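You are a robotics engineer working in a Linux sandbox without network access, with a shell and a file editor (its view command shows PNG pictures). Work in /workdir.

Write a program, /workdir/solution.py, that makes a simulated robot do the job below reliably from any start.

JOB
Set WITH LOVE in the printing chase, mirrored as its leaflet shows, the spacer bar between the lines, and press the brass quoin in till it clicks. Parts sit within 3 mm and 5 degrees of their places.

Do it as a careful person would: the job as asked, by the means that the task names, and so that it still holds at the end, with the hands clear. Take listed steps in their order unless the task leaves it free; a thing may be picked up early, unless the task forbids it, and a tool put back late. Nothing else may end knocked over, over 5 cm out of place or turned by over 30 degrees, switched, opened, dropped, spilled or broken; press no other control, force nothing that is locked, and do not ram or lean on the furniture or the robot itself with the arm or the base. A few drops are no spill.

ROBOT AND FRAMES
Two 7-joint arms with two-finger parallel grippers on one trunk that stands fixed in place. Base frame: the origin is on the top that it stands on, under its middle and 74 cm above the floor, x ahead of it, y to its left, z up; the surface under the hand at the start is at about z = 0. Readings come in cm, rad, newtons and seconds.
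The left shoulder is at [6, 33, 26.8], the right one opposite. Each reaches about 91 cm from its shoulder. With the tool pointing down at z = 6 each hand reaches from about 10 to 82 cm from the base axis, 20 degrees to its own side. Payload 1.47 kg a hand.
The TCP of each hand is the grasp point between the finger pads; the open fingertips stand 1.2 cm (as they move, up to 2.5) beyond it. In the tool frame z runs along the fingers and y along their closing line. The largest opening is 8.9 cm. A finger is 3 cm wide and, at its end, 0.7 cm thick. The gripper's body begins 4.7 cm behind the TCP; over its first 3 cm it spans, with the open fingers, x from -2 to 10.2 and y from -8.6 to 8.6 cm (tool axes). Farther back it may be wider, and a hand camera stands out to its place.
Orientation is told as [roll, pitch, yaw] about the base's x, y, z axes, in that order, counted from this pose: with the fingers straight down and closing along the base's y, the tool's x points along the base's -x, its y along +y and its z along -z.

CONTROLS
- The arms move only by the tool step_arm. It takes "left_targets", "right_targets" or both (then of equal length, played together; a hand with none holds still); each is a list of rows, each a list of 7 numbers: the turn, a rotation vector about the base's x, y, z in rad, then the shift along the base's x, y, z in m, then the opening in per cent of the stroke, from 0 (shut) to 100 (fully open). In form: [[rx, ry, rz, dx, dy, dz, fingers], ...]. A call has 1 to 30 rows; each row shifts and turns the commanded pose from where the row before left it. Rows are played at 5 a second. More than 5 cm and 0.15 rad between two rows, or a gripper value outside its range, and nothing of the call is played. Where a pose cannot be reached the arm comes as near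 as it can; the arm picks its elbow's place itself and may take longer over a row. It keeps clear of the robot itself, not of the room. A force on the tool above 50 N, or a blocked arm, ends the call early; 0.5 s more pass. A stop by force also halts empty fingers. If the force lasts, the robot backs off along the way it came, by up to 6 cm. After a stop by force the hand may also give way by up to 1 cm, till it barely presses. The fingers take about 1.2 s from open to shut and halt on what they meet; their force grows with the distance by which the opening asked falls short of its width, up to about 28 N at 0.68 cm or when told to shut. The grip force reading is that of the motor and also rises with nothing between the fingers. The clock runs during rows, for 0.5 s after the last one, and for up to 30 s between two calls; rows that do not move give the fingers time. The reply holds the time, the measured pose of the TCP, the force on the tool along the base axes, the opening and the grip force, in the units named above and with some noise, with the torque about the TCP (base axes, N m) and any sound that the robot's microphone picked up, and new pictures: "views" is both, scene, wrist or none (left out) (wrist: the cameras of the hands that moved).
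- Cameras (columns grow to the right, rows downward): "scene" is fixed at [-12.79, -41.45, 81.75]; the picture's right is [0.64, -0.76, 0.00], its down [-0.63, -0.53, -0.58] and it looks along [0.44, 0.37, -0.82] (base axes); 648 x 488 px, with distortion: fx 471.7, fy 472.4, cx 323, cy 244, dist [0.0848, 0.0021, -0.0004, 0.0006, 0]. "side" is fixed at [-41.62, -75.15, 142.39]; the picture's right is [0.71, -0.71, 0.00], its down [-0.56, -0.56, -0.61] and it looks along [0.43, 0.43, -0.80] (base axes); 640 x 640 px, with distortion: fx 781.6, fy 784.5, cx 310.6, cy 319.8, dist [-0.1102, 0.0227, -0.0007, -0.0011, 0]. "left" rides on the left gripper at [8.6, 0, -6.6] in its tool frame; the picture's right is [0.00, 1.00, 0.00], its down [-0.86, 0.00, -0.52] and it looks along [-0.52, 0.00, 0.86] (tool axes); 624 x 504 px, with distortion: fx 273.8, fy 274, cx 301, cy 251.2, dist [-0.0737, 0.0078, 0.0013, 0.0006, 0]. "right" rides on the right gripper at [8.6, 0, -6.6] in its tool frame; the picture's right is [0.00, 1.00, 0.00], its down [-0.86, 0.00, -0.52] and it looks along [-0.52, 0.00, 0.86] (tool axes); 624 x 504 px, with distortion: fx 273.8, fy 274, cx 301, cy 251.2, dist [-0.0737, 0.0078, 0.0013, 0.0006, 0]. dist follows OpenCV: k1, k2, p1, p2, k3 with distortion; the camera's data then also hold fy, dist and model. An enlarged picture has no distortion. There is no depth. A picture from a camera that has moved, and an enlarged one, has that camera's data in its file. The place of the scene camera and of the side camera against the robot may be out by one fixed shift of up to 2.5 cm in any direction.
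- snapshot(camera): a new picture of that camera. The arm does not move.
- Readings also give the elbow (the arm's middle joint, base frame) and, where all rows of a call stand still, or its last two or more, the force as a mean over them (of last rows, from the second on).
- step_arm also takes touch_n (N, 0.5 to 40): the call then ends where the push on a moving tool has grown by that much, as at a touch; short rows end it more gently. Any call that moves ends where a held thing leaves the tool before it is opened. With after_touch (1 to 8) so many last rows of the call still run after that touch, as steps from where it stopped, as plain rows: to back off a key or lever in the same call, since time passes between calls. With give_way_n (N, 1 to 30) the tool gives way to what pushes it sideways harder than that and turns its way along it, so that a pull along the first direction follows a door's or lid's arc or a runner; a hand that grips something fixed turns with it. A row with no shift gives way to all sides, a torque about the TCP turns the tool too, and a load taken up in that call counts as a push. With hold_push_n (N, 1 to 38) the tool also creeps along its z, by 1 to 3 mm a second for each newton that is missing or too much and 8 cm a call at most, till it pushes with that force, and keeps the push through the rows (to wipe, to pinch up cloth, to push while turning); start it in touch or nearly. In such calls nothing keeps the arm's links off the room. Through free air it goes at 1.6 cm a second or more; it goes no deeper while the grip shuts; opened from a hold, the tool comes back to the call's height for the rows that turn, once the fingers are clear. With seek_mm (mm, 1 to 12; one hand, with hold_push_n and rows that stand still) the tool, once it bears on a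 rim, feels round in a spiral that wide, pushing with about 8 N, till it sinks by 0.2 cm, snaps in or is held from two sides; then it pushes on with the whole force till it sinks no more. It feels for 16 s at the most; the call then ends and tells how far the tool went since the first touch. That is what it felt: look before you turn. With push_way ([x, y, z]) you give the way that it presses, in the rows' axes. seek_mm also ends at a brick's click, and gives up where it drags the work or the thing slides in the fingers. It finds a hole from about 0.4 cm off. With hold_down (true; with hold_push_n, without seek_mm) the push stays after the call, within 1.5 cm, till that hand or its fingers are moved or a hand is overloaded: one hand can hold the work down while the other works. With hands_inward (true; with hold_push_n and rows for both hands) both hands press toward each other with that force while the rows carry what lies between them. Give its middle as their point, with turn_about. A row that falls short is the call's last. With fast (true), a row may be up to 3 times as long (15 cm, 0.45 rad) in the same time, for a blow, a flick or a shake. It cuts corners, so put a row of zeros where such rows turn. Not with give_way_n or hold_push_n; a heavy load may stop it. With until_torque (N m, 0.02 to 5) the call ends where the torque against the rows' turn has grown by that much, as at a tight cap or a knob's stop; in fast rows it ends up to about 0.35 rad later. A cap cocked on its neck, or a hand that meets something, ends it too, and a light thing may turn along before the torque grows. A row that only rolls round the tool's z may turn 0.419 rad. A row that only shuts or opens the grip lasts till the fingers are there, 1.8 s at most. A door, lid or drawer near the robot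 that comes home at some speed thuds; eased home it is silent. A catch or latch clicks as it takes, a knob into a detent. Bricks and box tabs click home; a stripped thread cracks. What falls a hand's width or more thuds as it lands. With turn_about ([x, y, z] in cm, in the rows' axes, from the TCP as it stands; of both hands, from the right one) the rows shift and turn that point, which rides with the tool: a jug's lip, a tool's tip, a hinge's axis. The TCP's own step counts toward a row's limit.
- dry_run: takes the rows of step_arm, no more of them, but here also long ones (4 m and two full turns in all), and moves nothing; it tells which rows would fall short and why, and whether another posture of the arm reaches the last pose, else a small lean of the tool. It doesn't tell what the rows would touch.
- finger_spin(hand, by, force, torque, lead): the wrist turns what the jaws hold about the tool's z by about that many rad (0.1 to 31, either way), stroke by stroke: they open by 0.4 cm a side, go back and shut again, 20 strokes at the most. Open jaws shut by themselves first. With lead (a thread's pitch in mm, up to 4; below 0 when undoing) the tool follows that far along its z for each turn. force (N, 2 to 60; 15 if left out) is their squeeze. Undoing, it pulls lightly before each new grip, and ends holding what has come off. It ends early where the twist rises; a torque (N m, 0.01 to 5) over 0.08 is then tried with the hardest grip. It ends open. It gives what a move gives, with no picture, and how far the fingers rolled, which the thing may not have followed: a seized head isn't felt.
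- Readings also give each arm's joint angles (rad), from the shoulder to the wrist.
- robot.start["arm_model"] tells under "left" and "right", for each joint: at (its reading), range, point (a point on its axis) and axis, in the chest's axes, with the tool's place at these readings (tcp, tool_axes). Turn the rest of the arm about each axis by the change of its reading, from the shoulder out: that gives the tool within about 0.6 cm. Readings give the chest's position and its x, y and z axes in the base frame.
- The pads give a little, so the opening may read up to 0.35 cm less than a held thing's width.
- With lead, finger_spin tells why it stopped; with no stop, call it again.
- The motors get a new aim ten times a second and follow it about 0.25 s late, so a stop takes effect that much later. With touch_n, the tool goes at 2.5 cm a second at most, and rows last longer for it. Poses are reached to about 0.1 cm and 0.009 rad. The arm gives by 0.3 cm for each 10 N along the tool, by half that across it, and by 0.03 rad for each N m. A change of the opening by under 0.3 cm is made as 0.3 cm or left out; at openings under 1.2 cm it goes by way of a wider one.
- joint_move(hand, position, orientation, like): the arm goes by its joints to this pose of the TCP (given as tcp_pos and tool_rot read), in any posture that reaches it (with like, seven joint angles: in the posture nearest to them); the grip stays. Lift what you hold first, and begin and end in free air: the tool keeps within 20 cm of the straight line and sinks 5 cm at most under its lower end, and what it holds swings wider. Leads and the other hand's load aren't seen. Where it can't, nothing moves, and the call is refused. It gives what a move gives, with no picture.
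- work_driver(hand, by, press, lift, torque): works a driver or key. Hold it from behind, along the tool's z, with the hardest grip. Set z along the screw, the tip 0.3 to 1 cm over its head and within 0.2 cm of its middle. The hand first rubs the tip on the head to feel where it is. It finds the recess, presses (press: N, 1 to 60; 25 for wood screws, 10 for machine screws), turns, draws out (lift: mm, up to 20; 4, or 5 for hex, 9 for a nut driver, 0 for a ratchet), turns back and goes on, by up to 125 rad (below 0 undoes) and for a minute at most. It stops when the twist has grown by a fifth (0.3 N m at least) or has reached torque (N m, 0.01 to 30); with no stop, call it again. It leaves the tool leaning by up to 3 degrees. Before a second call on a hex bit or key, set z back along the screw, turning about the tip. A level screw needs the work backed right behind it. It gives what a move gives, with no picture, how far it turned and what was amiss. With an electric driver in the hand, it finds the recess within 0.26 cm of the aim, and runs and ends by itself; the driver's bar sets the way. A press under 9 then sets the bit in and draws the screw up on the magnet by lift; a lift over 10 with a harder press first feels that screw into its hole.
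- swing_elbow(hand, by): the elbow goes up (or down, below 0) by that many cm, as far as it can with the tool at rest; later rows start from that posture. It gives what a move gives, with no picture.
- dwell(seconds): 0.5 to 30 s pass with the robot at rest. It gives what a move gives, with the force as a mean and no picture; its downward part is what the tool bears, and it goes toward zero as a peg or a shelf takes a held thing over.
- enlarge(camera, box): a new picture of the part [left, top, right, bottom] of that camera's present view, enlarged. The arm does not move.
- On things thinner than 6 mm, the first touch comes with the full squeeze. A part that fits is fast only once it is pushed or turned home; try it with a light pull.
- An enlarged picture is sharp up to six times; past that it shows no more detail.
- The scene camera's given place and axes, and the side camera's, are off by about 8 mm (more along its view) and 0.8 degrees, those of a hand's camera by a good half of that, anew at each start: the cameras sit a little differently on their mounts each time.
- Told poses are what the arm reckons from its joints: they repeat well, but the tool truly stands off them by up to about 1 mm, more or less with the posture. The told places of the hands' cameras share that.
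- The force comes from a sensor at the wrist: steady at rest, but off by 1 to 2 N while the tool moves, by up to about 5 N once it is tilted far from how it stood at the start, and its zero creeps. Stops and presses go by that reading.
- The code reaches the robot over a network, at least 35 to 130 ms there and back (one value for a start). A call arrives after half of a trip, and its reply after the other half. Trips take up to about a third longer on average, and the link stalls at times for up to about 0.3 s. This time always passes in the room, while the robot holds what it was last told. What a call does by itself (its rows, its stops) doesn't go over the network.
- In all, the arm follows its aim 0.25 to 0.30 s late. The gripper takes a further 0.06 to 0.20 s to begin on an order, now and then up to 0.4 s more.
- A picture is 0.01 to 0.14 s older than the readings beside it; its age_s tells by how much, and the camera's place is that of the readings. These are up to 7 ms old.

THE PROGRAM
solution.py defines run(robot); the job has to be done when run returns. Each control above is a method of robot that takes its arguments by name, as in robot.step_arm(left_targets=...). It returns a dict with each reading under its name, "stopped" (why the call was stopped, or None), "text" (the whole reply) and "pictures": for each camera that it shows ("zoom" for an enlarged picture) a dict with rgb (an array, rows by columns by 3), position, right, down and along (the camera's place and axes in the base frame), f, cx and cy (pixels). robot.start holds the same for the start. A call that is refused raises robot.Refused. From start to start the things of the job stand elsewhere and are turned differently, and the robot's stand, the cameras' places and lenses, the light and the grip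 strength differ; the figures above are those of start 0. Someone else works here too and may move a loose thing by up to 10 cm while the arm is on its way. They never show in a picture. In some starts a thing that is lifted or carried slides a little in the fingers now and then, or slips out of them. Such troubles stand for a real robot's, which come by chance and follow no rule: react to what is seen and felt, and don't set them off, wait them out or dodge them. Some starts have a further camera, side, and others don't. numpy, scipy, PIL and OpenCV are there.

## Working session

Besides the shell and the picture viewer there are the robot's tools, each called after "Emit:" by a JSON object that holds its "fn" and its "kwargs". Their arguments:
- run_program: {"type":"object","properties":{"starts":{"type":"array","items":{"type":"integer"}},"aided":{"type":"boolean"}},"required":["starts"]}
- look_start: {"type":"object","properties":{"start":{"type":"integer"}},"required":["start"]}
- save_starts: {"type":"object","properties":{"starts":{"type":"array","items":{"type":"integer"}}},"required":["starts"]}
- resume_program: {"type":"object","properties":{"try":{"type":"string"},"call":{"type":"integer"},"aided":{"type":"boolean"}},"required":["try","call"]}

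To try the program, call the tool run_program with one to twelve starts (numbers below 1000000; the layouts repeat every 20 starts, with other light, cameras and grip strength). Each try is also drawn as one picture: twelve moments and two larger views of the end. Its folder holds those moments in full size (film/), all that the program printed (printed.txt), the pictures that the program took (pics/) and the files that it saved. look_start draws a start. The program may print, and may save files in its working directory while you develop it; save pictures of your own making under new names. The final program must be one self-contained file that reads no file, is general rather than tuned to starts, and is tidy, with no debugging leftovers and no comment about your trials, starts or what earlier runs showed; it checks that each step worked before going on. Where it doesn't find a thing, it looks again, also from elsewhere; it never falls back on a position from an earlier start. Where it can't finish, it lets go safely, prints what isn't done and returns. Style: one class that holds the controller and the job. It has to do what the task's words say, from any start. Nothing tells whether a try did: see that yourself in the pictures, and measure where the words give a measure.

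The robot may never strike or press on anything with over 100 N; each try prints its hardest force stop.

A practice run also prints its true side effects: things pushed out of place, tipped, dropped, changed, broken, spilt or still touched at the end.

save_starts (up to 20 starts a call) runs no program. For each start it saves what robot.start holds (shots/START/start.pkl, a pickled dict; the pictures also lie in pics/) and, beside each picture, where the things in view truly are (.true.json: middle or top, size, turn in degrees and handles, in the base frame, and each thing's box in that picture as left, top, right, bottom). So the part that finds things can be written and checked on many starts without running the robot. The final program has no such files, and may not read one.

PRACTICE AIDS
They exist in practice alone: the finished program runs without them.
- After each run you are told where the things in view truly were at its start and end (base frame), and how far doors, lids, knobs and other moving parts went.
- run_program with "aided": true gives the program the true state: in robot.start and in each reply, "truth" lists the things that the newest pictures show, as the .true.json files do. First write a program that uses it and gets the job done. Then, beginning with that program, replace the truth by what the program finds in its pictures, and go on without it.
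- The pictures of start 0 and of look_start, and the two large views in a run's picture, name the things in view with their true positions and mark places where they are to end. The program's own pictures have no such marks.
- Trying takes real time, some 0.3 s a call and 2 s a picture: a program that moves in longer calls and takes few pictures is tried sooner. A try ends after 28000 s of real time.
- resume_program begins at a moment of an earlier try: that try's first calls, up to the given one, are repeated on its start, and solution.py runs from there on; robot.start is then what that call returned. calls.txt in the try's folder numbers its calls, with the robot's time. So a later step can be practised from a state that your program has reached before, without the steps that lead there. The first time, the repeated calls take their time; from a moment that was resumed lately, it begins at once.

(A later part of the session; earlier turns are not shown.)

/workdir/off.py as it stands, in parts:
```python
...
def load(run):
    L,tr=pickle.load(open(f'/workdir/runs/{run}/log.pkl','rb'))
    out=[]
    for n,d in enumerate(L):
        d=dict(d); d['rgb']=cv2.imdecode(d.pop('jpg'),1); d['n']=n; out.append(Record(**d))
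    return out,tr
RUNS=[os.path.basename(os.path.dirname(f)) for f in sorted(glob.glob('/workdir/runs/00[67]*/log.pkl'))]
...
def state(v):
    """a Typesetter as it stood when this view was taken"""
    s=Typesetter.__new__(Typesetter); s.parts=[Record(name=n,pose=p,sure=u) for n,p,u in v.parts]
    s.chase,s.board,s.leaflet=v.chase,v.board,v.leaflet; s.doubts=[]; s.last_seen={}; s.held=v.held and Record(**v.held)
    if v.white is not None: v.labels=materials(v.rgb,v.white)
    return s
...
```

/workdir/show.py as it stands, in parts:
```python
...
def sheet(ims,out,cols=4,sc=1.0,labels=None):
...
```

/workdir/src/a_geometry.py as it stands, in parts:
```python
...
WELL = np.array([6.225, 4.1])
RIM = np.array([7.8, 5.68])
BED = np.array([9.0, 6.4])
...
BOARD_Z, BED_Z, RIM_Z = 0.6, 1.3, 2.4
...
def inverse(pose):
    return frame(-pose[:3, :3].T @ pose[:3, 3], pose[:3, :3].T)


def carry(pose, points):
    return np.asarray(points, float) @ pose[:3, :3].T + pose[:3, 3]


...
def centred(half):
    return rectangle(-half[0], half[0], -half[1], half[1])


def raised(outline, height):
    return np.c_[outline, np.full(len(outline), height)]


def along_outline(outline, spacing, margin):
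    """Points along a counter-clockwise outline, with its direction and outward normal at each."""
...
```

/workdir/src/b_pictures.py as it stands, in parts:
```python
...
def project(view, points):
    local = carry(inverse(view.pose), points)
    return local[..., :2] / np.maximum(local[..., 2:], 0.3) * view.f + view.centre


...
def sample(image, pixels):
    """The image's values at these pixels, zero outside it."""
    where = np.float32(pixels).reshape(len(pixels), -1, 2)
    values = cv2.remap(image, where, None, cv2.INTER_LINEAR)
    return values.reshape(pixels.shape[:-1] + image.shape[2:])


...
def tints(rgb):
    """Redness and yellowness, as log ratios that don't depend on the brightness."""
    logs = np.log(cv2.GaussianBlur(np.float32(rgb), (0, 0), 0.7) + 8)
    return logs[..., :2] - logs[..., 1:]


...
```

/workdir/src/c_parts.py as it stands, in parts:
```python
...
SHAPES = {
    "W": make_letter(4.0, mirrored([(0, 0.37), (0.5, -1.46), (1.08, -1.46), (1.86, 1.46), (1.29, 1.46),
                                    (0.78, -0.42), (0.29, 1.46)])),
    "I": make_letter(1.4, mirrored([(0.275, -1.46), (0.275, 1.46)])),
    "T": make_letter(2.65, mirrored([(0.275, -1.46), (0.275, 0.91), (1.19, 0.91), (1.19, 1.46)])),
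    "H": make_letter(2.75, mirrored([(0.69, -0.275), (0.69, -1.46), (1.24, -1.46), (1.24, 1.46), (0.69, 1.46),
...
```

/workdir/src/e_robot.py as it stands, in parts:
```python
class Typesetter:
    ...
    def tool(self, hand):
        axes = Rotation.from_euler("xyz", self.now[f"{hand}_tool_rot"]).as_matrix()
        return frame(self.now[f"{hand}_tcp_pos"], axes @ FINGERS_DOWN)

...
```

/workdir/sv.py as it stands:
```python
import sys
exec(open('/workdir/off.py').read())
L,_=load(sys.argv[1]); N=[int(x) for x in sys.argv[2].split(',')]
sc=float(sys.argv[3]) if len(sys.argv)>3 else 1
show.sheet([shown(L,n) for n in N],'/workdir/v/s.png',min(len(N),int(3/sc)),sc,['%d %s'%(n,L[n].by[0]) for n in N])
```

```bash
cd /workdir && ls runs/ | tail -30; ls runs/008_start142; cat runs/008_start142/printed.txt | cut -c1-190 | sed -n 1,110p
```

```text
002_start0
003_start0
004_start10
005_start5
006_start4
006_start7
007_start100
007_start121
007_start142
007_start163
007_start185
007_start206
007_start228
007_start252
007_start274
007_start295
007_start316
007_start339
008_start142
calls.txt
film
film.png
log.pkl
pics
printed.txt
solution.py
   0.0  park right
   8.8  park left
  19.6  calibrate left
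  53.5  survey [23.01  6.93  0.  ] 35 24
  58.8   note #12 <T [ 19.98 -12.58   1.86] yaw -85.8 tilt 0.7> share 1.00
  58.8   note #13 <I [36.53 -9.7   1.76] yaw 101.6 tilt 0.5> share 1.00
  58.8   note #14 <E [39.92 13.84  1.55] yaw -105.7 tilt 14.4> share 0.84
  58.8   note #15 <O [15.8  17.51  2.  ] yaw 139.7 tilt 0.3> share 1.00
  58.8   note #16 <quoin [35.28 25.43  0.98] yaw 0.5 tilt 1.5> share 1.00
  58.8   note #17 <W [25.99 26.99  1.87] yaw -51.7 tilt 0.7> share 1.00
  58.8  survey [23.01 32.93  0.  ] 35 24
  70.1   note #22 <Y [19.97 32.05  1.76] yaw -89.0 tilt 0.9> share 1.00
  70.1   note #23 <H [29.14 35.7   1.89] yaw -135.6 tilt 4.2> share 1.00
  70.1  calibrate right
  70.1   park left
 105.5  survey [22.89 -6.99  0.  ] 35 24
 108.5   note #34 <spacer [ 35.09 -19.12   1.04] yaw 89.5 tilt 1.9> share 1.00
 108.5   note #35 <U [ 19.94 -19.34   1.84] yaw -87.7 tilt 1.0> share 1.00
 108.5   note #36 <V [ 26.83 -26.14   2.04] yaw 98.9 tilt 2.0> share 1.00
 108.5   note #37 <L [ 17.75 -28.4    1.97] yaw -21.7 tilt 1.4> share 1.00
 108.5  survey [ 22.93 -26.99   0.  ] 35 24
 116.0  advance W
 116.0   park right
 122.6   plan <W [25.98 26.94  1.88] yaw -51.4 tilt 0.9> (left, <aim3 open 4.8 gap 0.80 grip [0.   0.   2.55]>, [27.34 -1.19  2.45] yaw -89.9 tilt 0.0)
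 131.4   move True None miss [-0.06  0.09 -0.01  0.03  0.1   0.44] F [-0.3, 0.2, -0.1] open 4.85 
 136.0   held #48 True (np.False_, array([0., 0., 0., 0., 0., 0.])) open 3.19
 136.0   set_in left [0. 0. 0.] yaw 0.0 tilt 0.0
 140.2    held #49 True (np.True_, array([-0.15, -0.  , -0.01, -0.07, -0.62, -0.16])) open 3.19
 140.2    chase #50 True [24.99  2.91  0.02] yaw -89.9 tilt 0.1
 145.6    move False stopped in row 9 (left hand): the force on the tool changed by as much as was asked; the commanded pose now lies on the row's line, as far along as the tool got miss [-0
 146.8    move True None miss [-0.01  0.08 -0.04 -0.02 -0.02 -0.14] F [-1.3, 0.3, 0.2] open 3.19 
 147.9    move True None miss [-0.01  0.07  0.06  0.03 -0.13 -0.03] F [-1.6, 0.7, 2.6] open 3.19 
 147.9    let_go left
 152.5     chase #51 True [24.97  2.95  0.01] yaw -90.0 tilt 0.4
 152.5     recheck #52 W off [-0.01  0.02  0.22  0.31 -1.17  0.02]
 152.5   -> True
 152.5  advance W
 152.5   plan <W [27.45 -1.26  2.65] yaw -89.9 tilt 0.9> (left, <aim3 open 4.8 gap 0.52 grip [0.   0.   2.55]>, [27.44 -1.27  2.43] yaw -90.0 tilt 0.4)
 155.6   recheck #54 W off [ 0.01  0.02  0.22  0.37 -1.12  0.  ]
 159.5   move True None miss [-0.02  0.   -0.1   0.19  0.18 -0.08] F [-0.3, 0.0, -0.1] open 4.85 
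 164.1   held #56 True (np.True_, array([-0.06, -0.03, -0.02,  0.07, -0.83,  0.05])) open 3.19
 164.1   set_in left [0. 0. 0.] yaw 0.0 tilt 0.0
 166.8    held #57 True (np.True_, array([ 0.01,  0.02, -0.02,  0.01, -0.04,  0.01])) open 3.19
 166.8    chase #58 True [24.99  2.92  0.04] yaw -89.9 tilt 0.2
 171.6    move False stopped in row 9 (left hand): the force on the tool changed by as much as was asked; the commanded pose now lies on the row's line, as far along as the tool got miss [ 0
 172.8    move True None miss [-0.01  0.02 -0.03  0.07 -0.05 -0.15] F [-0.5, 0.0, -0.1] open 3.19 
 173.8    move True None miss [-0.01  0.02  0.06  0.07 -0.11 -0.15] F [-1.2, 1.0, 2.7] open 3.19 
 173.8    let_go left
 178.2     chase #59 True [24.98  2.96  0.03] yaw -90.0 tilt 0.4
 178.2     recheck #60 W off [ 0.04  0.    0.22  0.23 -1.23  0.02]
 178.2   -> True
 178.2  advance I
 178.2   park left
 185.2   plan <I [36.35 -9.53  1.88] yaw 102.0 tilt 0.3> (right, <aim3 open 4.8 gap 0.80 grip [ 1.05 -0.    2.55]>, [27.45  1.45  2.46] yaw 90.0 tilt 0.4)
 194.8   move True None miss [-0.1  -0.03  0.05 -0.2  -0.11  0.3 ] F [-0.1, 0.0, 0.5] open 4.81 
 199.4   held #64 True (np.True_, array([ 0.01, -0.  ,  0.14,  0.26, -0.03,  0.21])) open 3.19
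 199.4   set_in right [0. 0. 0.] yaw 180.0 tilt 0.0
 202.6    held #65 True (np.True_, array([-0.06, -0.01, -0.04,  0.07, -1.46,  0.13])) open 3.19
 202.6    chase #66 True [24.86  3.04 -0.03] yaw -89.9 tilt 0.2
 207.2    move True None miss [-0.11  0.01  0.13 -0.39 -0.19  0.07] F [-0.5, -0.5, 3.4] open 3.19 
 208.4    move True None miss [-0.11  0.12  0.15  0.01 -0.07 -0.04] F [-1.5, 3.3, 2.1] open 3.19 
 209.4    move True None miss [-0.1   0.14  0.23 -0.22 -0.19 -0.05] F [-0.7, 0.8, 4.9] open 3.19 
 209.4    let_go right
 214.2     chase #67 True [24.84  3.03 -0.05] yaw -89.9 tilt 0.2
 214.2     recheck #68 W off [-0.15  0.02  0.27  0.34  1.05  0.03]
 214.2     recheck #69 I off [-0.27 -0.1   0.43  0.2  -0.9   0.17]
 214.2   -> True
 214.2  advance I
 214.2   plan <I [27.21  1.82  2.83] yaw 90.3 tilt 1.0> (right, <aim3 open 4.8 gap 0.68 grip [ 1.05 -0.    2.55]>, [27.31  1.55  2.4 ] yaw 90.1 tilt 0.2)
 217.5   recheck #71 W off [-0.18  0.05  0.27  0.32  1.1   0.1 ]
 217.5   recheck #72 I off [-0.39 -0.07  0.55  0.5  -1.52  0.41]
 221.8   move True None miss [-0.12 -0.05 -0.05 -0.24  0.27  0.2 ] F [0.0, -0.1, 0.2] open 4.85 
 226.4   held #74 True (np.True_, array([ 0.03, -0.03,  0.23, -0.03, -1.28,  0.02])) open 3.19
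 226.4   set_in right [0. 0. 0.] yaw 180.0 tilt 0.0
 228.6    held #75 True (np.True_, array([ 0.07, -0.01,  0.04, -0.01,  0.96,  0.07])) open 3.19
 228.6    chase #76 True [24.84  3.03 -0.03] yaw -89.9 tilt 0.2
 233.1    move False stopped in row 9 (right hand): the force on the tool changed by as much as was asked; the commanded pose now lies on the row's line, as far along as the tool got miss [-
 234.3    move True None miss [-0.08  0.13 -0.01 -0.02  0.03  0.03] F [-0.7, 2.3, 0.4] open 3.19 
 235.3    move True None miss [-0.01  0.15  0.05 -0.02  0.03  0.03] F [-0.8, 2.0, 1.4] open 3.19 
 235.3    let_go right
 239.7     chase #77 True [24.85  3.02 -0.04] yaw -89.9 tilt 0.2
 239.7     recheck #78 W off [-0.15  0.01  0.28  0.33  1.16  0.04]
 239.7     recheck #79 I off [-0.17 -0.01  0.32  0.72 -0.59  0.4 ]
 239.7   -> True
 239.7  advance I
 239.7   plan <I [27.31  1.72  2.73] yaw 90.5 tilt 0.9> (right, <aim3 open 4.8 gap 0.64 grip [ 1.05 -0.    2.55]>, [27.32  1.54  2.4 ] yaw 90.1 tilt 0.2)
 243.2   recheck #81 W off [-0.15  0.02  0.27  0.33  1.07  0.05]
 243.2   recheck #82 I off [-0.18 -0.    0.32  0.41 -0.6   0.08]
 247.3   move True None miss [-0.03  0.   -0.08 -0.03  0.22  0.12] F [0.2, -0.1, 0.5] open 4.85 
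 252.1   held #84 True (np.True_, array([ 0.63, -0.02, -0.15,  0.04, 10.65,  0.04])) open 3.19
 252.1   set_in right [0. 0. 0.] yaw 180.0 tilt 0.0
 254.5    held #85 True (np.True_, array([-0.08,  0.02,  0.07,  0.02, -1.58,  0.04])) open 3.19
 254.5    chase #86 True [24.9   3.08 -0.01] yaw -89.9 tilt 0.3
 259.1    move True None miss [-0.   -0.03 -0.03  0.06 -0.18  0.07] F [-0.6, -0.1, 1.2] open 3.19 
 260.3    move True None miss [-0.01  0.1  -0.02  0.23 -0.18  0.07] F [-0.8, 2.5, 0.0] open 3.19 
 261.3    move True None miss [ 0.01  0.09 -0.01  0.35 -0.18  0.07] F [-0.5, 2.7, -0.1] open 3.19 
 261.3    let_go right
 265.7     chase #87 True [24.85  3.05 -0.04] yaw -89.9 tilt 0.2
 265.7     recheck #88 W off [-0.18  0.02  0.26  0.36  0.94  0.03]
 265.7     recheck #89 I off [-0.14  0.02  0.31  0.44 -3.6   0.2 ]
 265.7   -> True
 265.7  advance I
 265.7   plan <I [27.34  1.7   2.72] yaw 90.3 tilt 3.8> (right, <aim3 open 4.8 gap 0.48 grip [ 1.05 -0.    2.55]>, [27.32  1.56  2.4 ] yaw 90.1 tilt 0.2)
 269.0   recheck #91 W off [-0.15  0.04  0.24  0.44  1.06  0.07]
 269.0   recheck #92 I off [-0.14  0.03  0.29  0.36 -1.55  0.28]
 273.1   move True None miss [ 0.01 -0.01 -0.09 -0.2   0.06  0.  ] F [-0.1, -0.3, 0.5] open 4.77 
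 277.7   held #94 True (np.True_, array([ 0.04, -0.01, -0.  , -0.06,  0.21, -0.02])) open 3.19
 277.7   set_in right [0. 0. 0.] yaw 180.0 tilt 0.0
 280.0    held #95 True (np.True_, array([ 0.07,  0.  ,  0.03, -0.07,  0.25,  0.01])) open 3.19
 280.0    chase #96 True [24.86  3.04 -0.02] yaw -89.9 tilt 0.2
```

```bash
cd /workdir && cat t7.py; cat show.py; ls shots/0 shots/0/pics; python3 -c "
import json
d=json.load(open('shots/0/pics/000_scene.true.json'))
print(json.dumps(d)[:3000])"
```

```text
exec(open('off.py').read())
L,_=load('008_start142')
for n,name in ((20,'W'),(46,'W'),(52,'W'),(54,'W'),(68,'W'),(62,'I'),(69,'I'),(108,'I'),(111,'I')):
    v=L[n]; s=state(v); part=[p for p in state(L[n+1]).parts if p.name==name][0]; me=[p for p in s.parts if p.name==name][0]
    sights=[s.sight(v,block(me),me)]
    f=fit_part(sights,name,part.pose); pose=f.pose
    d=np.linalg.norm(v.pose[:3,3]-pose[:3,3])
    print(n,v.by,name,'dist %.1f'%d,'px/cm %.0f'%(v.f/d),pose[:3,3],'eye',carry(inverse(pose),v.pose[:3,3]),f.found)
    sg=sight_part(*sights[0],SHAPES[name],pose,.1)
    miss=((sg[2]-project(v,carry(pose,sg[1])))*sg[3]).sum(1)*d/v.f
    P=sg[1]; h=SHAPES[name].half
    G={}
    for p,m in zip(P,miss):
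        edge=tuple(int(np.sign(p[k])) if abs(p[k])>[h[0],h[1],.93][k]-.03 and (k<2 or p[2]>0 or p[2]<-1.1) else 0 for k in range(3))
        if edge[:2]==(0,0): edge='glyph top' if p[2]>1.1 else 'glyph base'
        G.setdefault(edge,[]).append(m)
    print('   ',' '.join('%s:%.3f(%d)'%(str(k).replace(' ',''),np.median(x),len(x)) for k,x in G.items()))
import cv2,numpy as np
def sheet(ims,out,cols=4,sc=1.0,labels=None):
    o=[]
    for k,im in enumerate(ims):
        im=np.ascontiguousarray(im[:,:,::-1]) if im.ndim==3 else cv2.cvtColor(im,cv2.COLOR_GRAY2BGR)
        if sc!=1: im=cv2.resize(im,None,fx=sc,fy=sc,interpolation=cv2.INTER_AREA if sc<1 else cv2.INTER_CUBIC)
        cv2.putText(im,str(labels[k] if labels else k),(3,14),0,0.5,(0,255,255),1); o.append(im)
    h=max(i.shape[0] for i in o); w=max(i.shape[1] for i in o)
    o=[cv2.copyMakeBorder(i,0,h-i.shape[0],0,w-i.shape[1],0) for i in o]
    while len(o)%cols: o.append(np.zeros_like(o[0]))
    cv2.imwrite(out,np.vstack([np.hstack(o[r:r+cols]) for r in range(0,len(o),cols)]))
shots/0:
pics
start.pkl

shots/0/pics:
000_left.json
000_left.png
000_left.true.json
000_right.json
000_right.png
000_right.true.json
000_scene.json
000_scene.png
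000_scene.true.json
000_side.json
000_side.png
000_side.true.json
{"time_s": 0.0, "things": [{"name": "wooden w letter", "centre": [32.3, 29.5, 1.8], "size": [4.0, 3.2, 2.3], "yaw": -99.0, "tilt": 0, "foot_top_z": [0.6, 2.9], "box": [211, 148, 234, 169]}, {"name": "wooden i letter", "centre": [35.4, -4.1, 1.8], "size": [1.4, 3.2, 2.3], "yaw": 27.0, "tilt": 0, "foot_top_z": [0.6, 2.9], "box": [334, 219, 351, 232]}, {"name": "wooden t letter", "centre": [14.6, -10.9, 1.7], "size": [2.6, 3.2, 2.3], "yaw": 157.0, "tilt": 20, "foot_top_z": [0.0, 3.4], "box": [289, 300, 311, 324]}, {"name": "wooden h letter", "centre": [38.9, 24.5, 1.8], "size": [2.8, 3.2, 2.3], "yaw": -11.0, "tilt": 0, "foot_top_z": [0.6, 2.9], "box": [249, 144, 267, 162]}, {"name": "wooden l letter", "centre": [14.6, -24.0, 1.7], "size": [2.3, 3.2, 2.3], "yaw": 129.0, "tilt": 19, "foot_top_z": [0.0, 3.4]}, {"name": "wooden o letter", "centre": [14.4, -0.5, 1.7], "size": [3.0, 3.2, 2.3], "yaw": 130.0, "tilt": 15, "foot_top_z": [0.0, 3.3], "box": [250, 272, 269, 291]}, {"name": "wooden v letter", "centre": [38.7, -25.4, 1.8], "size": [3.0, 3.2, 2.3], "yaw": -89.0, "tilt": 0, "foot_top_z": [0.6, 2.9], "box": [426, 259, 449, 284]}, {"name": "wooden e letter", "centre": [41.2, 12.7, 1.2], "size": [2.5, 3.2, 2.3], "yaw": -95.0, "tilt": 0, "foot_top_z": [0.0, 2.3], "box": [293, 164, 310, 183]}, {"name": "brown spacer bar", "centre": [35.0, -24.0, 1.3], "size": [10.8, 1.6, 1.4], "yaw": -90.0, "tilt": 0, "foot_top_z": [0.6, 2.0], "box": [395, 261, 448, 301]}, {"name": "brass spring quoin", "centre": [35.0, 20.0, 1.6], "size": [1.4, 7.9, 2.0], "yaw": 0.0, "tilt": 0, "foot_top_z": [0.6, 2.6], "box": [245, 159, 274, 185]}, {"name": "greeting leaflet", "centre": [55.7, 1.3, 13.3], "size": [42.0, 19.3, 26.5], "yaw": -87.0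, "tilt": 0, "foot_top_z": [0.0, 26.5], "box": [284, 11, 497, 235]}, {"name": "wooden u letter", "centre": [20.0, -24.3, 1.8], "size": [2.8, 3.2, 2.3], "yaw": -88.0, "tilt": 0, "foot_top_z": [0.6, 2.9], "box": [364, 322, 384, 337]}, {"name": "type project board", "centre": [27.0, -2.0, 0.3], "size": [66.0, 24.0, 0.6], "yaw": -90.0, "tilt": 0, "foot_top_z": [0.0, 0.6], "box": [159, 143, 481, 365]}, {"name": "iron printing chase", "centre": [25.0, -2.0, 1.5], "size": [18.0, 12.8, 1.8], "yaw": -90.0, "tilt": 0, "foot_top_z": [0.6, 2.4], "box": [249, 212, 356, 299]}]}
```

```bash
cd /workdir && python3 sv.py 008_start142 52,68,69,51 1.0 && python3 t7.py
```

```text
20 ['recheck'] W dist 33.1 px/cm 47 [25.981 26.944  1.884] eye [-5.214  0.107 32.734] True
    (0,-1,1):0.022(24) (0,1,1):0.021(24) (-1,0,-1):0.003(19) (1,0,1):0.004(19) (-1,-1,0):-0.003(11) (-1,1,0):-0.002(11) glyphbase:-0.009(68) glyphtop:-0.010(83)
46 ['recheck'] W dist 17.2 px/cm 77 [26.063 26.914  1.92 ] eye [ 8.916  0.078 14.744] False
    (-1,0,1):0.002(16) glyphtop:-0.010(1)
52 ['recheck'] W dist 18.6 px/cm 62 [27.454 -1.266  2.654] eye [ 8.954 -0.019 16.248] True
    (0,-1,1):0.004(24) (0,1,1):0.003(24) (-1,0,1):-0.008(17) (1,0,1):0.028(19) (1,-1,0):-0.002(6) (1,1,0):-0.004(6) glyphtop:0.000(82) glyphbase:-0.007(39)
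54 ['recheck'] W dist 17.4 px/cm 62 [27.458 -1.28   2.653] eye [ 9.04  -0.02  14.843] True
    (0,-1,1):0.001(24) (0,1,1):0.002(24) (-1,0,1):-0.011(17) (1,0,1):0.026(19) (1,-1,0):-0.001(6) (1,1,0):-0.004(6) glyphtop:0.003(79) glyphbase:-0.001(38)
68 ['recheck'] W dist 21.3 px/cm 62 [27.337 -1.004  2.687] eye [-12.682  -0.295  17.169] True
    (0,-1,1):-0.002(24) (0,1,1):0.002(24) (1,0,1):-0.006(16) (-1,1,0):0.057(4) glyphbase:0.004(59) glyphtop:0.003(78)
62 ['recheck'] I dist 18.6 px/cm 76 [36.377 -9.426  1.953] eye [ 9.793  0.54  15.831] True
    (0,-1,1):0.000(7) (0,1,1):-0.000(7) (-1,0,1):-0.016(19) (1,0,-1):-0.002(19) (1,0,1):0.008(19) (1,-1,0):0.003(11) (1,1,0):0.003(11) glyphbase:-0.002(23) glyphtop:0.024(29)
69 ['recheck'] I dist 19.6 px/cm 77 [27.215  1.863  2.914] eye [ 9.132  0.105 17.368] True
    (0,-1,1):-0.019(7) (0,1,1):-0.007(7) (1,0,-1):0.001(19) (1,0,1):0.006(19) (1,-1,0):0.077(7) (1,1,0):0.000(11) glyphbase:0.000(23) glyphtop:0.006(29)
108 ['recheck'] I dist 19.5 px/cm 75 [ 27.805 -16.91    1.95 ] eye [11.497  0.849 15.728] True
    (0,-1,1):0.002(7) (0,1,1):-0.002(7) (-1,0,1):-0.022(19) (1,0,-1):-0.003(19) (1,0,1):0.011(19) (1,-1,0):0.001(11) (1,1,0):-0.000(11) glyphbase:-0.004(23) glyphtop:0.024(29)
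111 ['recheck'] I dist 18.7 px/cm 76 [ 27.811 -16.971   1.952] eye [10.021  0.34  15.747] True
    (0,-1,1):0.001(7) (0,1,1):0.001(7) (-1,0,1):-0.016(19) (1,0,-1):-0.001(19) (1,0,1):0.012(19) (1,-1,0):0.001(11) (1,1,0):0.002(11) glyphbase:-0.005(23) glyphtop:0.025(29)
```

View /workdir/v/s.png

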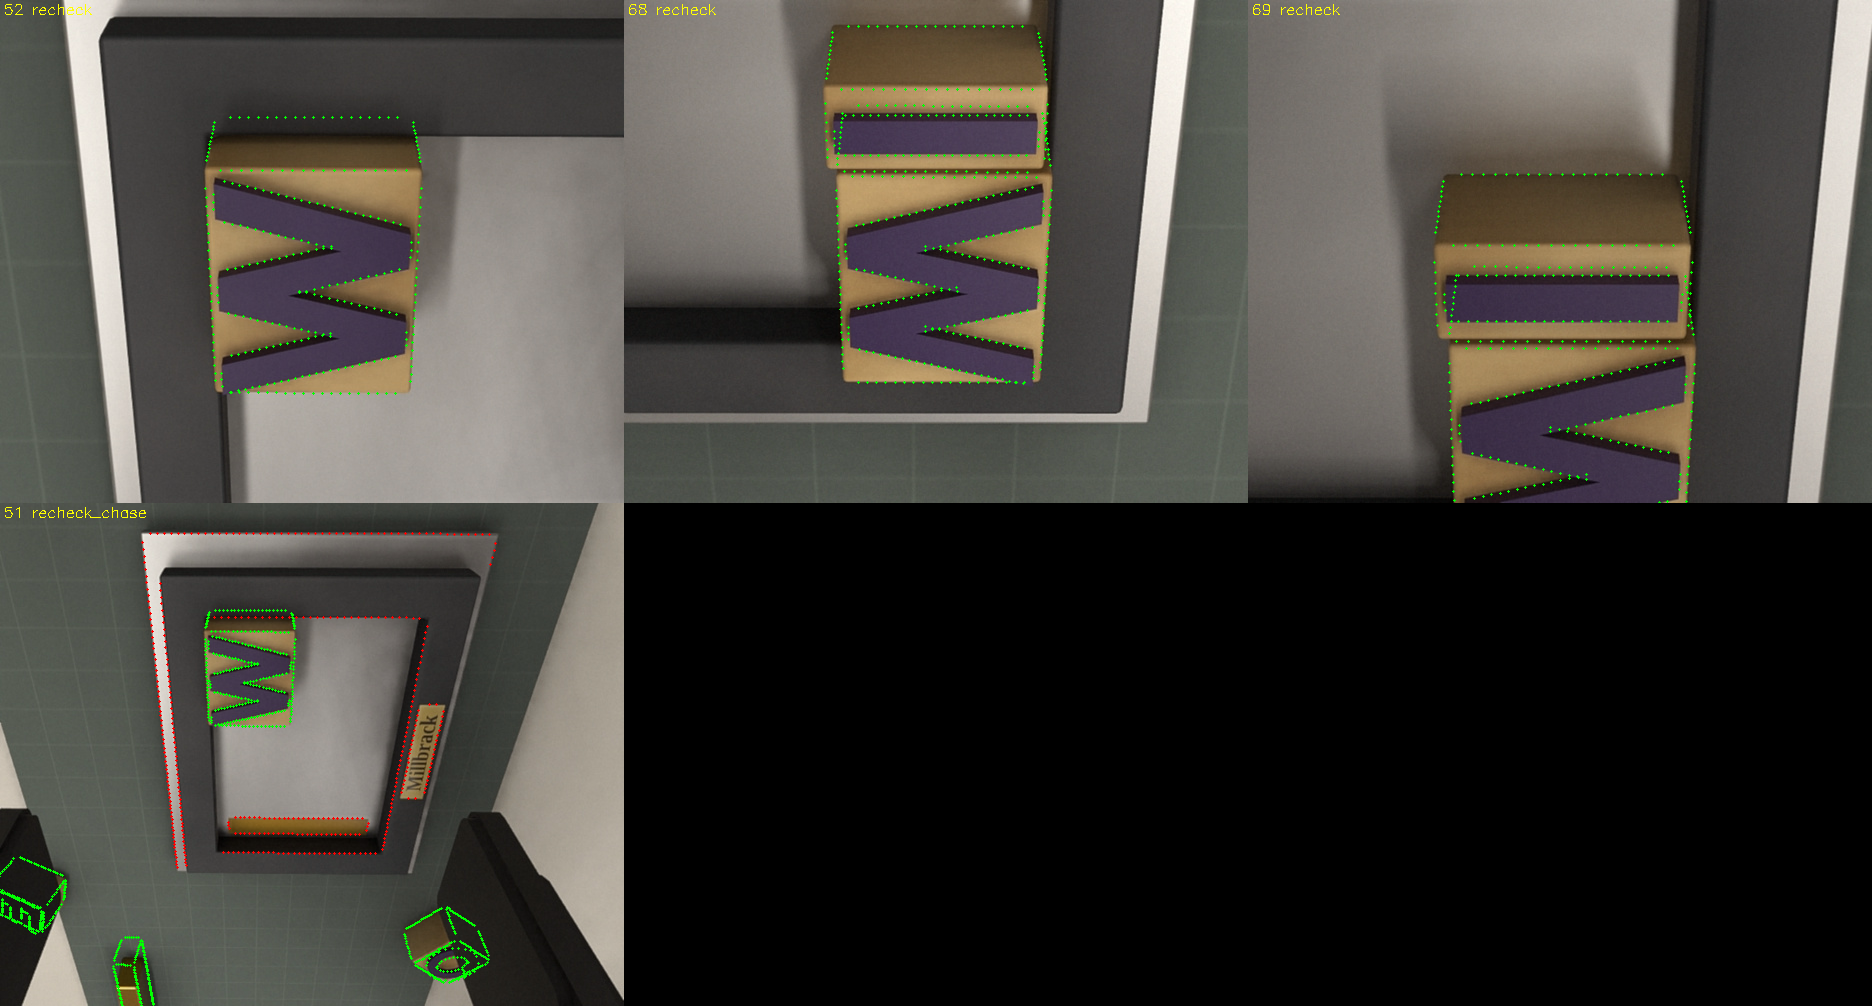

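```bash
cd /workdir && cat > t9.py <<'EOF'
exec(open('off.py').read())
L,_=load('008_start142')
# tints of the held W's glyph and of steel / iron
v=L[48]; s=state(v); t=tints(np.float32(v.rgb)*np.float32(90/v.white))
pose=v.tool@inverse(L[50].held['grip'])
sh=SHAPES['W']; P=np.array([(x,y,1.15) for x in np.arange(-2,2,.05) for y in np.arange(-1.6,1.6,.05)])
st=cv2.erode(sh.stencil,np.ones((9,9),np.uint8)); ink=st[np.int32((P[:,1]+2.5)*50),np.int32((P[:,0]+2.5)*50)]>0
q=sample(t,project(v,carry(pose,P[ink]))); print('ink',np.percentile(q,[5,25,50,75,95],axis=0).T, np.median(sample(v.rgb,project(v,carry(pose,P[ink]))),0))
for n in (50,51,66,67):
    v=L[n]; t=tints(np.float32(v.rgb)*np.float32(90/v.white))
    for nm,o,z in (('wall',centred((WELL+RIM)/2),RIM_Z),('bed',centred((BED+RIM)/2),BED_Z),('floor',centred((2,1)),BED_Z),('mat',centred(BED+2),BOARD_Z)):
        q=sample(t,project(v,carry(v.chase,raised(along_outline(o,.1,0)[0],z)))); print(n,nm,np.percentile(q,[5,50,95],axis=0).T.ravel())
show.sheet([L[48].rgb,np.uint8(state(L[48]) and L[48].labels*60),L[84].rgb],'v/s.png',3)
EOF
python3 t9.py
```

```text
ink [[ 0.112  0.119  0.125  0.132  0.15 ]
 [-0.228 -0.19  -0.173 -0.155 -0.142]] [98. 90. 99.]
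50 wall [ 0.046  0.083  0.224 -0.076 -0.059  0.398]
50 bed [ 0.046  0.086  0.195 -0.074 -0.043  0.321]
50 floor [ 0.081  0.216  0.277 -0.347  0.063  0.351]
50 mat [-0.013  0.     0.124 -0.025  0.     0.023]
51 wall [ 0.038  0.075  0.211 -0.082 -0.069  0.342]
51 bed [ 0.046  0.077  0.161 -0.082 -0.054  0.179]
51 floor [ 0.073  0.075  0.234 -0.236 -0.057  0.234]
51 mat [-0.018 -0.001  0.015 -0.016  0.     0.014]
66 wall [ 0.03   0.069  0.238 -0.076 -0.056  0.423]
66 bed [ 0.033  0.071  0.229 -0.073 -0.045  0.421]
66 floor [ 0.068  0.083  0.125 -0.05  -0.029  0.02 ]
66 mat [-0.023 -0.008  0.094 -0.029  0.     0.022]
67 wall [ 0.028  0.062  0.225 -0.077 -0.062  0.47 ]
67 bed [ 0.042  0.065  0.117 -0.069 -0.049  0.057]
67 floor [ 0.064  0.075  0.263 -0.046 -0.04   0.324]
67 mat [-0.03  -0.012  0.018 -0.014  0.     0.022]
```

View /workdir/v/s.png

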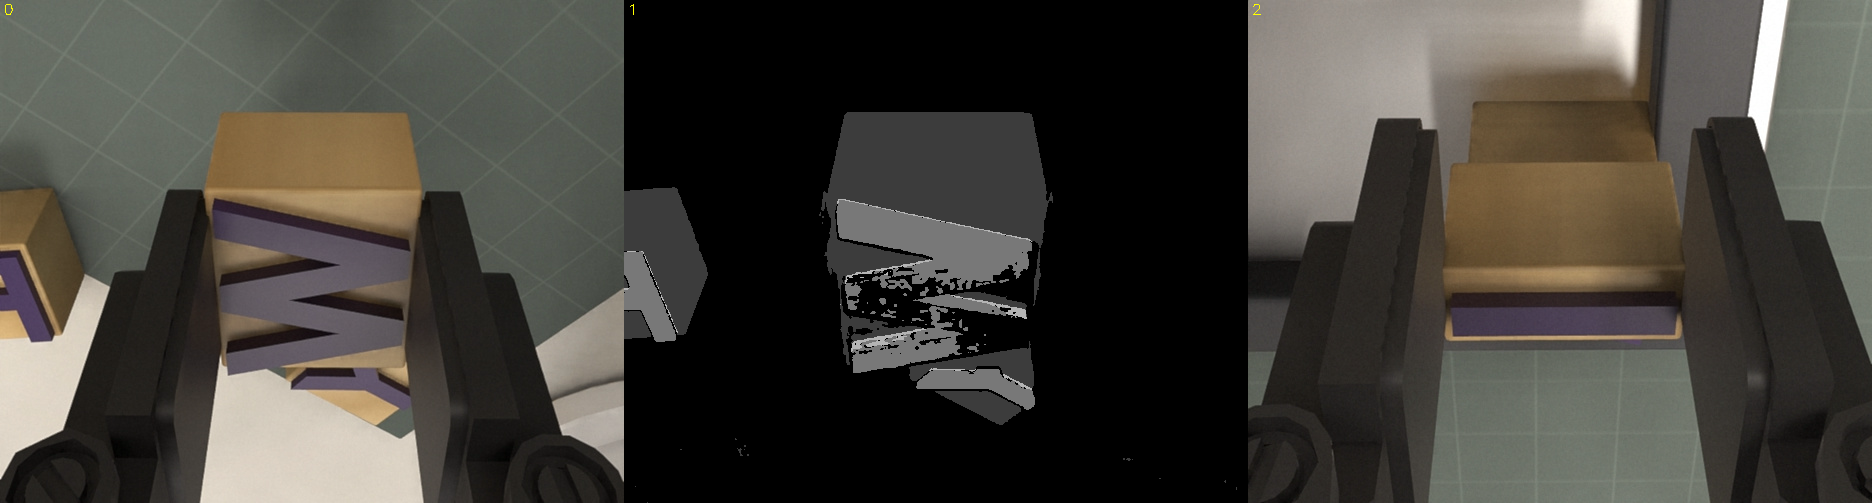

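```bash
cd /workdir && cat > t9.py <<'EOF'
exec(open('off.py').read())
L,_=load('008_start142')
v=L[48]; t=tints(np.float32(v.rgb)*np.float32(90/v.white))
for x,y in ((395,275),(400,335),(240,255),(380,215),(330,300)): print(x,y,t[y-2:y+3,x-2:x+3].mean((0,1)),v.rgb[y,x])
print([ (k,type(x)) for k,x in vars(load(RUNS[2])[0][0]).items()])
L,tr=load(RUNS[2]); print([(v.n,v.by) for v in L][:30]); print(type(tr))
EOF
python3 t9.py; sed -n 1,40p t4.py
```

```text
395 275 [ 0.12  -0.157] [92 85 92]
400 335 [ 0.112 -0.099] [89 82 85]
240 255 [0.21  0.148] [145 122  96]
380 215 [0.224 0.209] [159 133  97]
330 300 [ 0.379 -0.233] [25 16 19]
[('hand', <class 'str'>), ('f', <class 'float'>), ('centre', <class 'numpy.ndarray'>), ('told', <class 'numpy.ndarray'>), ('pose', <class 'numpy.ndarray'>), ('tool', <class 'numpy.ndarray'>), ('fingers', <class 'list'>), ('by', <class 'list'>), ('point', <class 'NoneType'>), ('t', <class 'float'>), ('parts', <class 'list'>), ('chase', <class 'NoneType'>), ('leaflet', <class 'list'>), ('white', <class 'NoneType'>), ('rgb', <class 'numpy.ndarray'>), ('n', <class 'int'>)]
[(0, ['locate_chase', 'run', '<module>']), (1, ['locate_chase', 'run', '<module>']), (2, ['calibrate', 'run', '<module>']), (3, ['calibrate', 'run', '<module>']), (4, ['calibrate', 'run', '<module>']), (5, ['calibrate', 'run', '<module>']), (6, ['calibrate', 'run', '<module>']), (7, ['calibrate', 'run', '<module>']), (8, ['run', '<module>', '_run_code']), (9, ['run', '<module>', '_run_code']), (10, ['run', '<module>', '_run_code']), (11, ['run', '<module>', '_run_code']), (12, ['run', '<module>', '_run_code']), (13, ['run', '<module>', '_run_code']), (14, ['run', '<module>', '_run_code']), (15, ['run', '<module>', '_run_code']), (16, ['run', '<module>', '_run_code']), (17, ['run',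 '<module>', '_run_code']), (18, ['run', '<module>', '_run_code']), (19, ['run', '<module>', '_run_code']), (20, ['run', '<module>', '_run_code']), (21, ['calibrate', 'run', '<module>']), (22, ['calibrate', 'run', '<module>']), (23, ['calibrate', 'run', '<module>']), (24, ['calibrate', 'run', '<module>']), (25, ['calibrate', 'run', '<module>']), (26, ['calibrate', 'run', '<module>']), (27, ['run', '<module>', '_run_code']), (28, ['run', '<module>', '_run_code']), (29, ['run', '<module>', '_run_code'])]
<class 'dict'>
exec(open('off.py').read())
import time,sys
def key(n): return n.split()[1].upper() if 'wooden' in n else ('spacer' if 'spacer' in n else 'quoin')
def prep(r):
    L,tr=load(r)
    ch=tr['iron printing chase']['centre']; chase=frame([ch[0],ch[1],0],turn(-np.pi/2*Z))
    white={}
    for hand in SIDE:
        v=[v for v in L if v.by[0]=='run' and v.point is None and v.hand==hand][0]
        g=np.stack(np.meshgrid(np.arange(-30,30,.5),np.arange(-9,13,.5),[.6]),-1).reshape(-1,3)
        g=g[(np.abs(g[:,:2])>BED+1).any(1)]
        px=project(v,carry(chase,g)); ok=sample(open_view(v,[]),px)>.99
        white[hand]=np.median(sample(np.float32(v.rgb),px)[ok],0)
    for v in L: v.white=white[v.hand]
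    return L,tr,chase
def draw(v,name,pose,im=None,c=(0,255,0)):
    im=v.rgb.copy() if im is None else im
    pts,_,_,k=part_edges(SHAPES[name],carry(inverse(pose),v.pose[:3,3]))
    for p in project(v,carry(pose,pts)): cv2.circle(im,tuple(np.int32(np.round(p))),1,c,-1)
    return im
def blobs(mask,least):
    n,lab,st,cen=cv2.connectedComponentsWithStats(np.uint8(mask))
    return [(st[k,4],cen[k],lab==k) for k in range(1,n) if st[k,4]>least]
if __name__=='__main__':
  ims=[];lab=[]
  for r in RUNS[int(sys.argv[1]):int(sys.argv[2])]:
    L,tr,chase=prep(r)
    for v in L:
        if not hasattr(v,'truth'): continue
        t0=time.time()
        t=v.truth; k=key(t['name']); v.labels=materials(v.rgb,v.white); free=open_view(v,[])
        c=project(v,np.array(t['centre'])); sc=v.f/np.linalg.norm(v.pose[:3,3]-t['centre'])
        B=blobs(cv2.morphologyEx(np.uint8(v.labels>0),cv2.MORPH_CLOSE,np.ones((5,5))),sc*sc)
        if not B: print('none',r,k); continue
        _,cen,m=min(B,key=lambda b:np.linalg.norm(b[1]-c))
        G=[]
        if len(k)==1:
            I=blobs(m&(v.labels==INK),.6*sc*sc)
            pix=min(I,key=lambda b:np.linalg.norm(b[1]-c))[1] if I else cen
            for n in 'WITHLOVEUY': G+=guesses(v,free,n,pix,bool(I),.3)
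```

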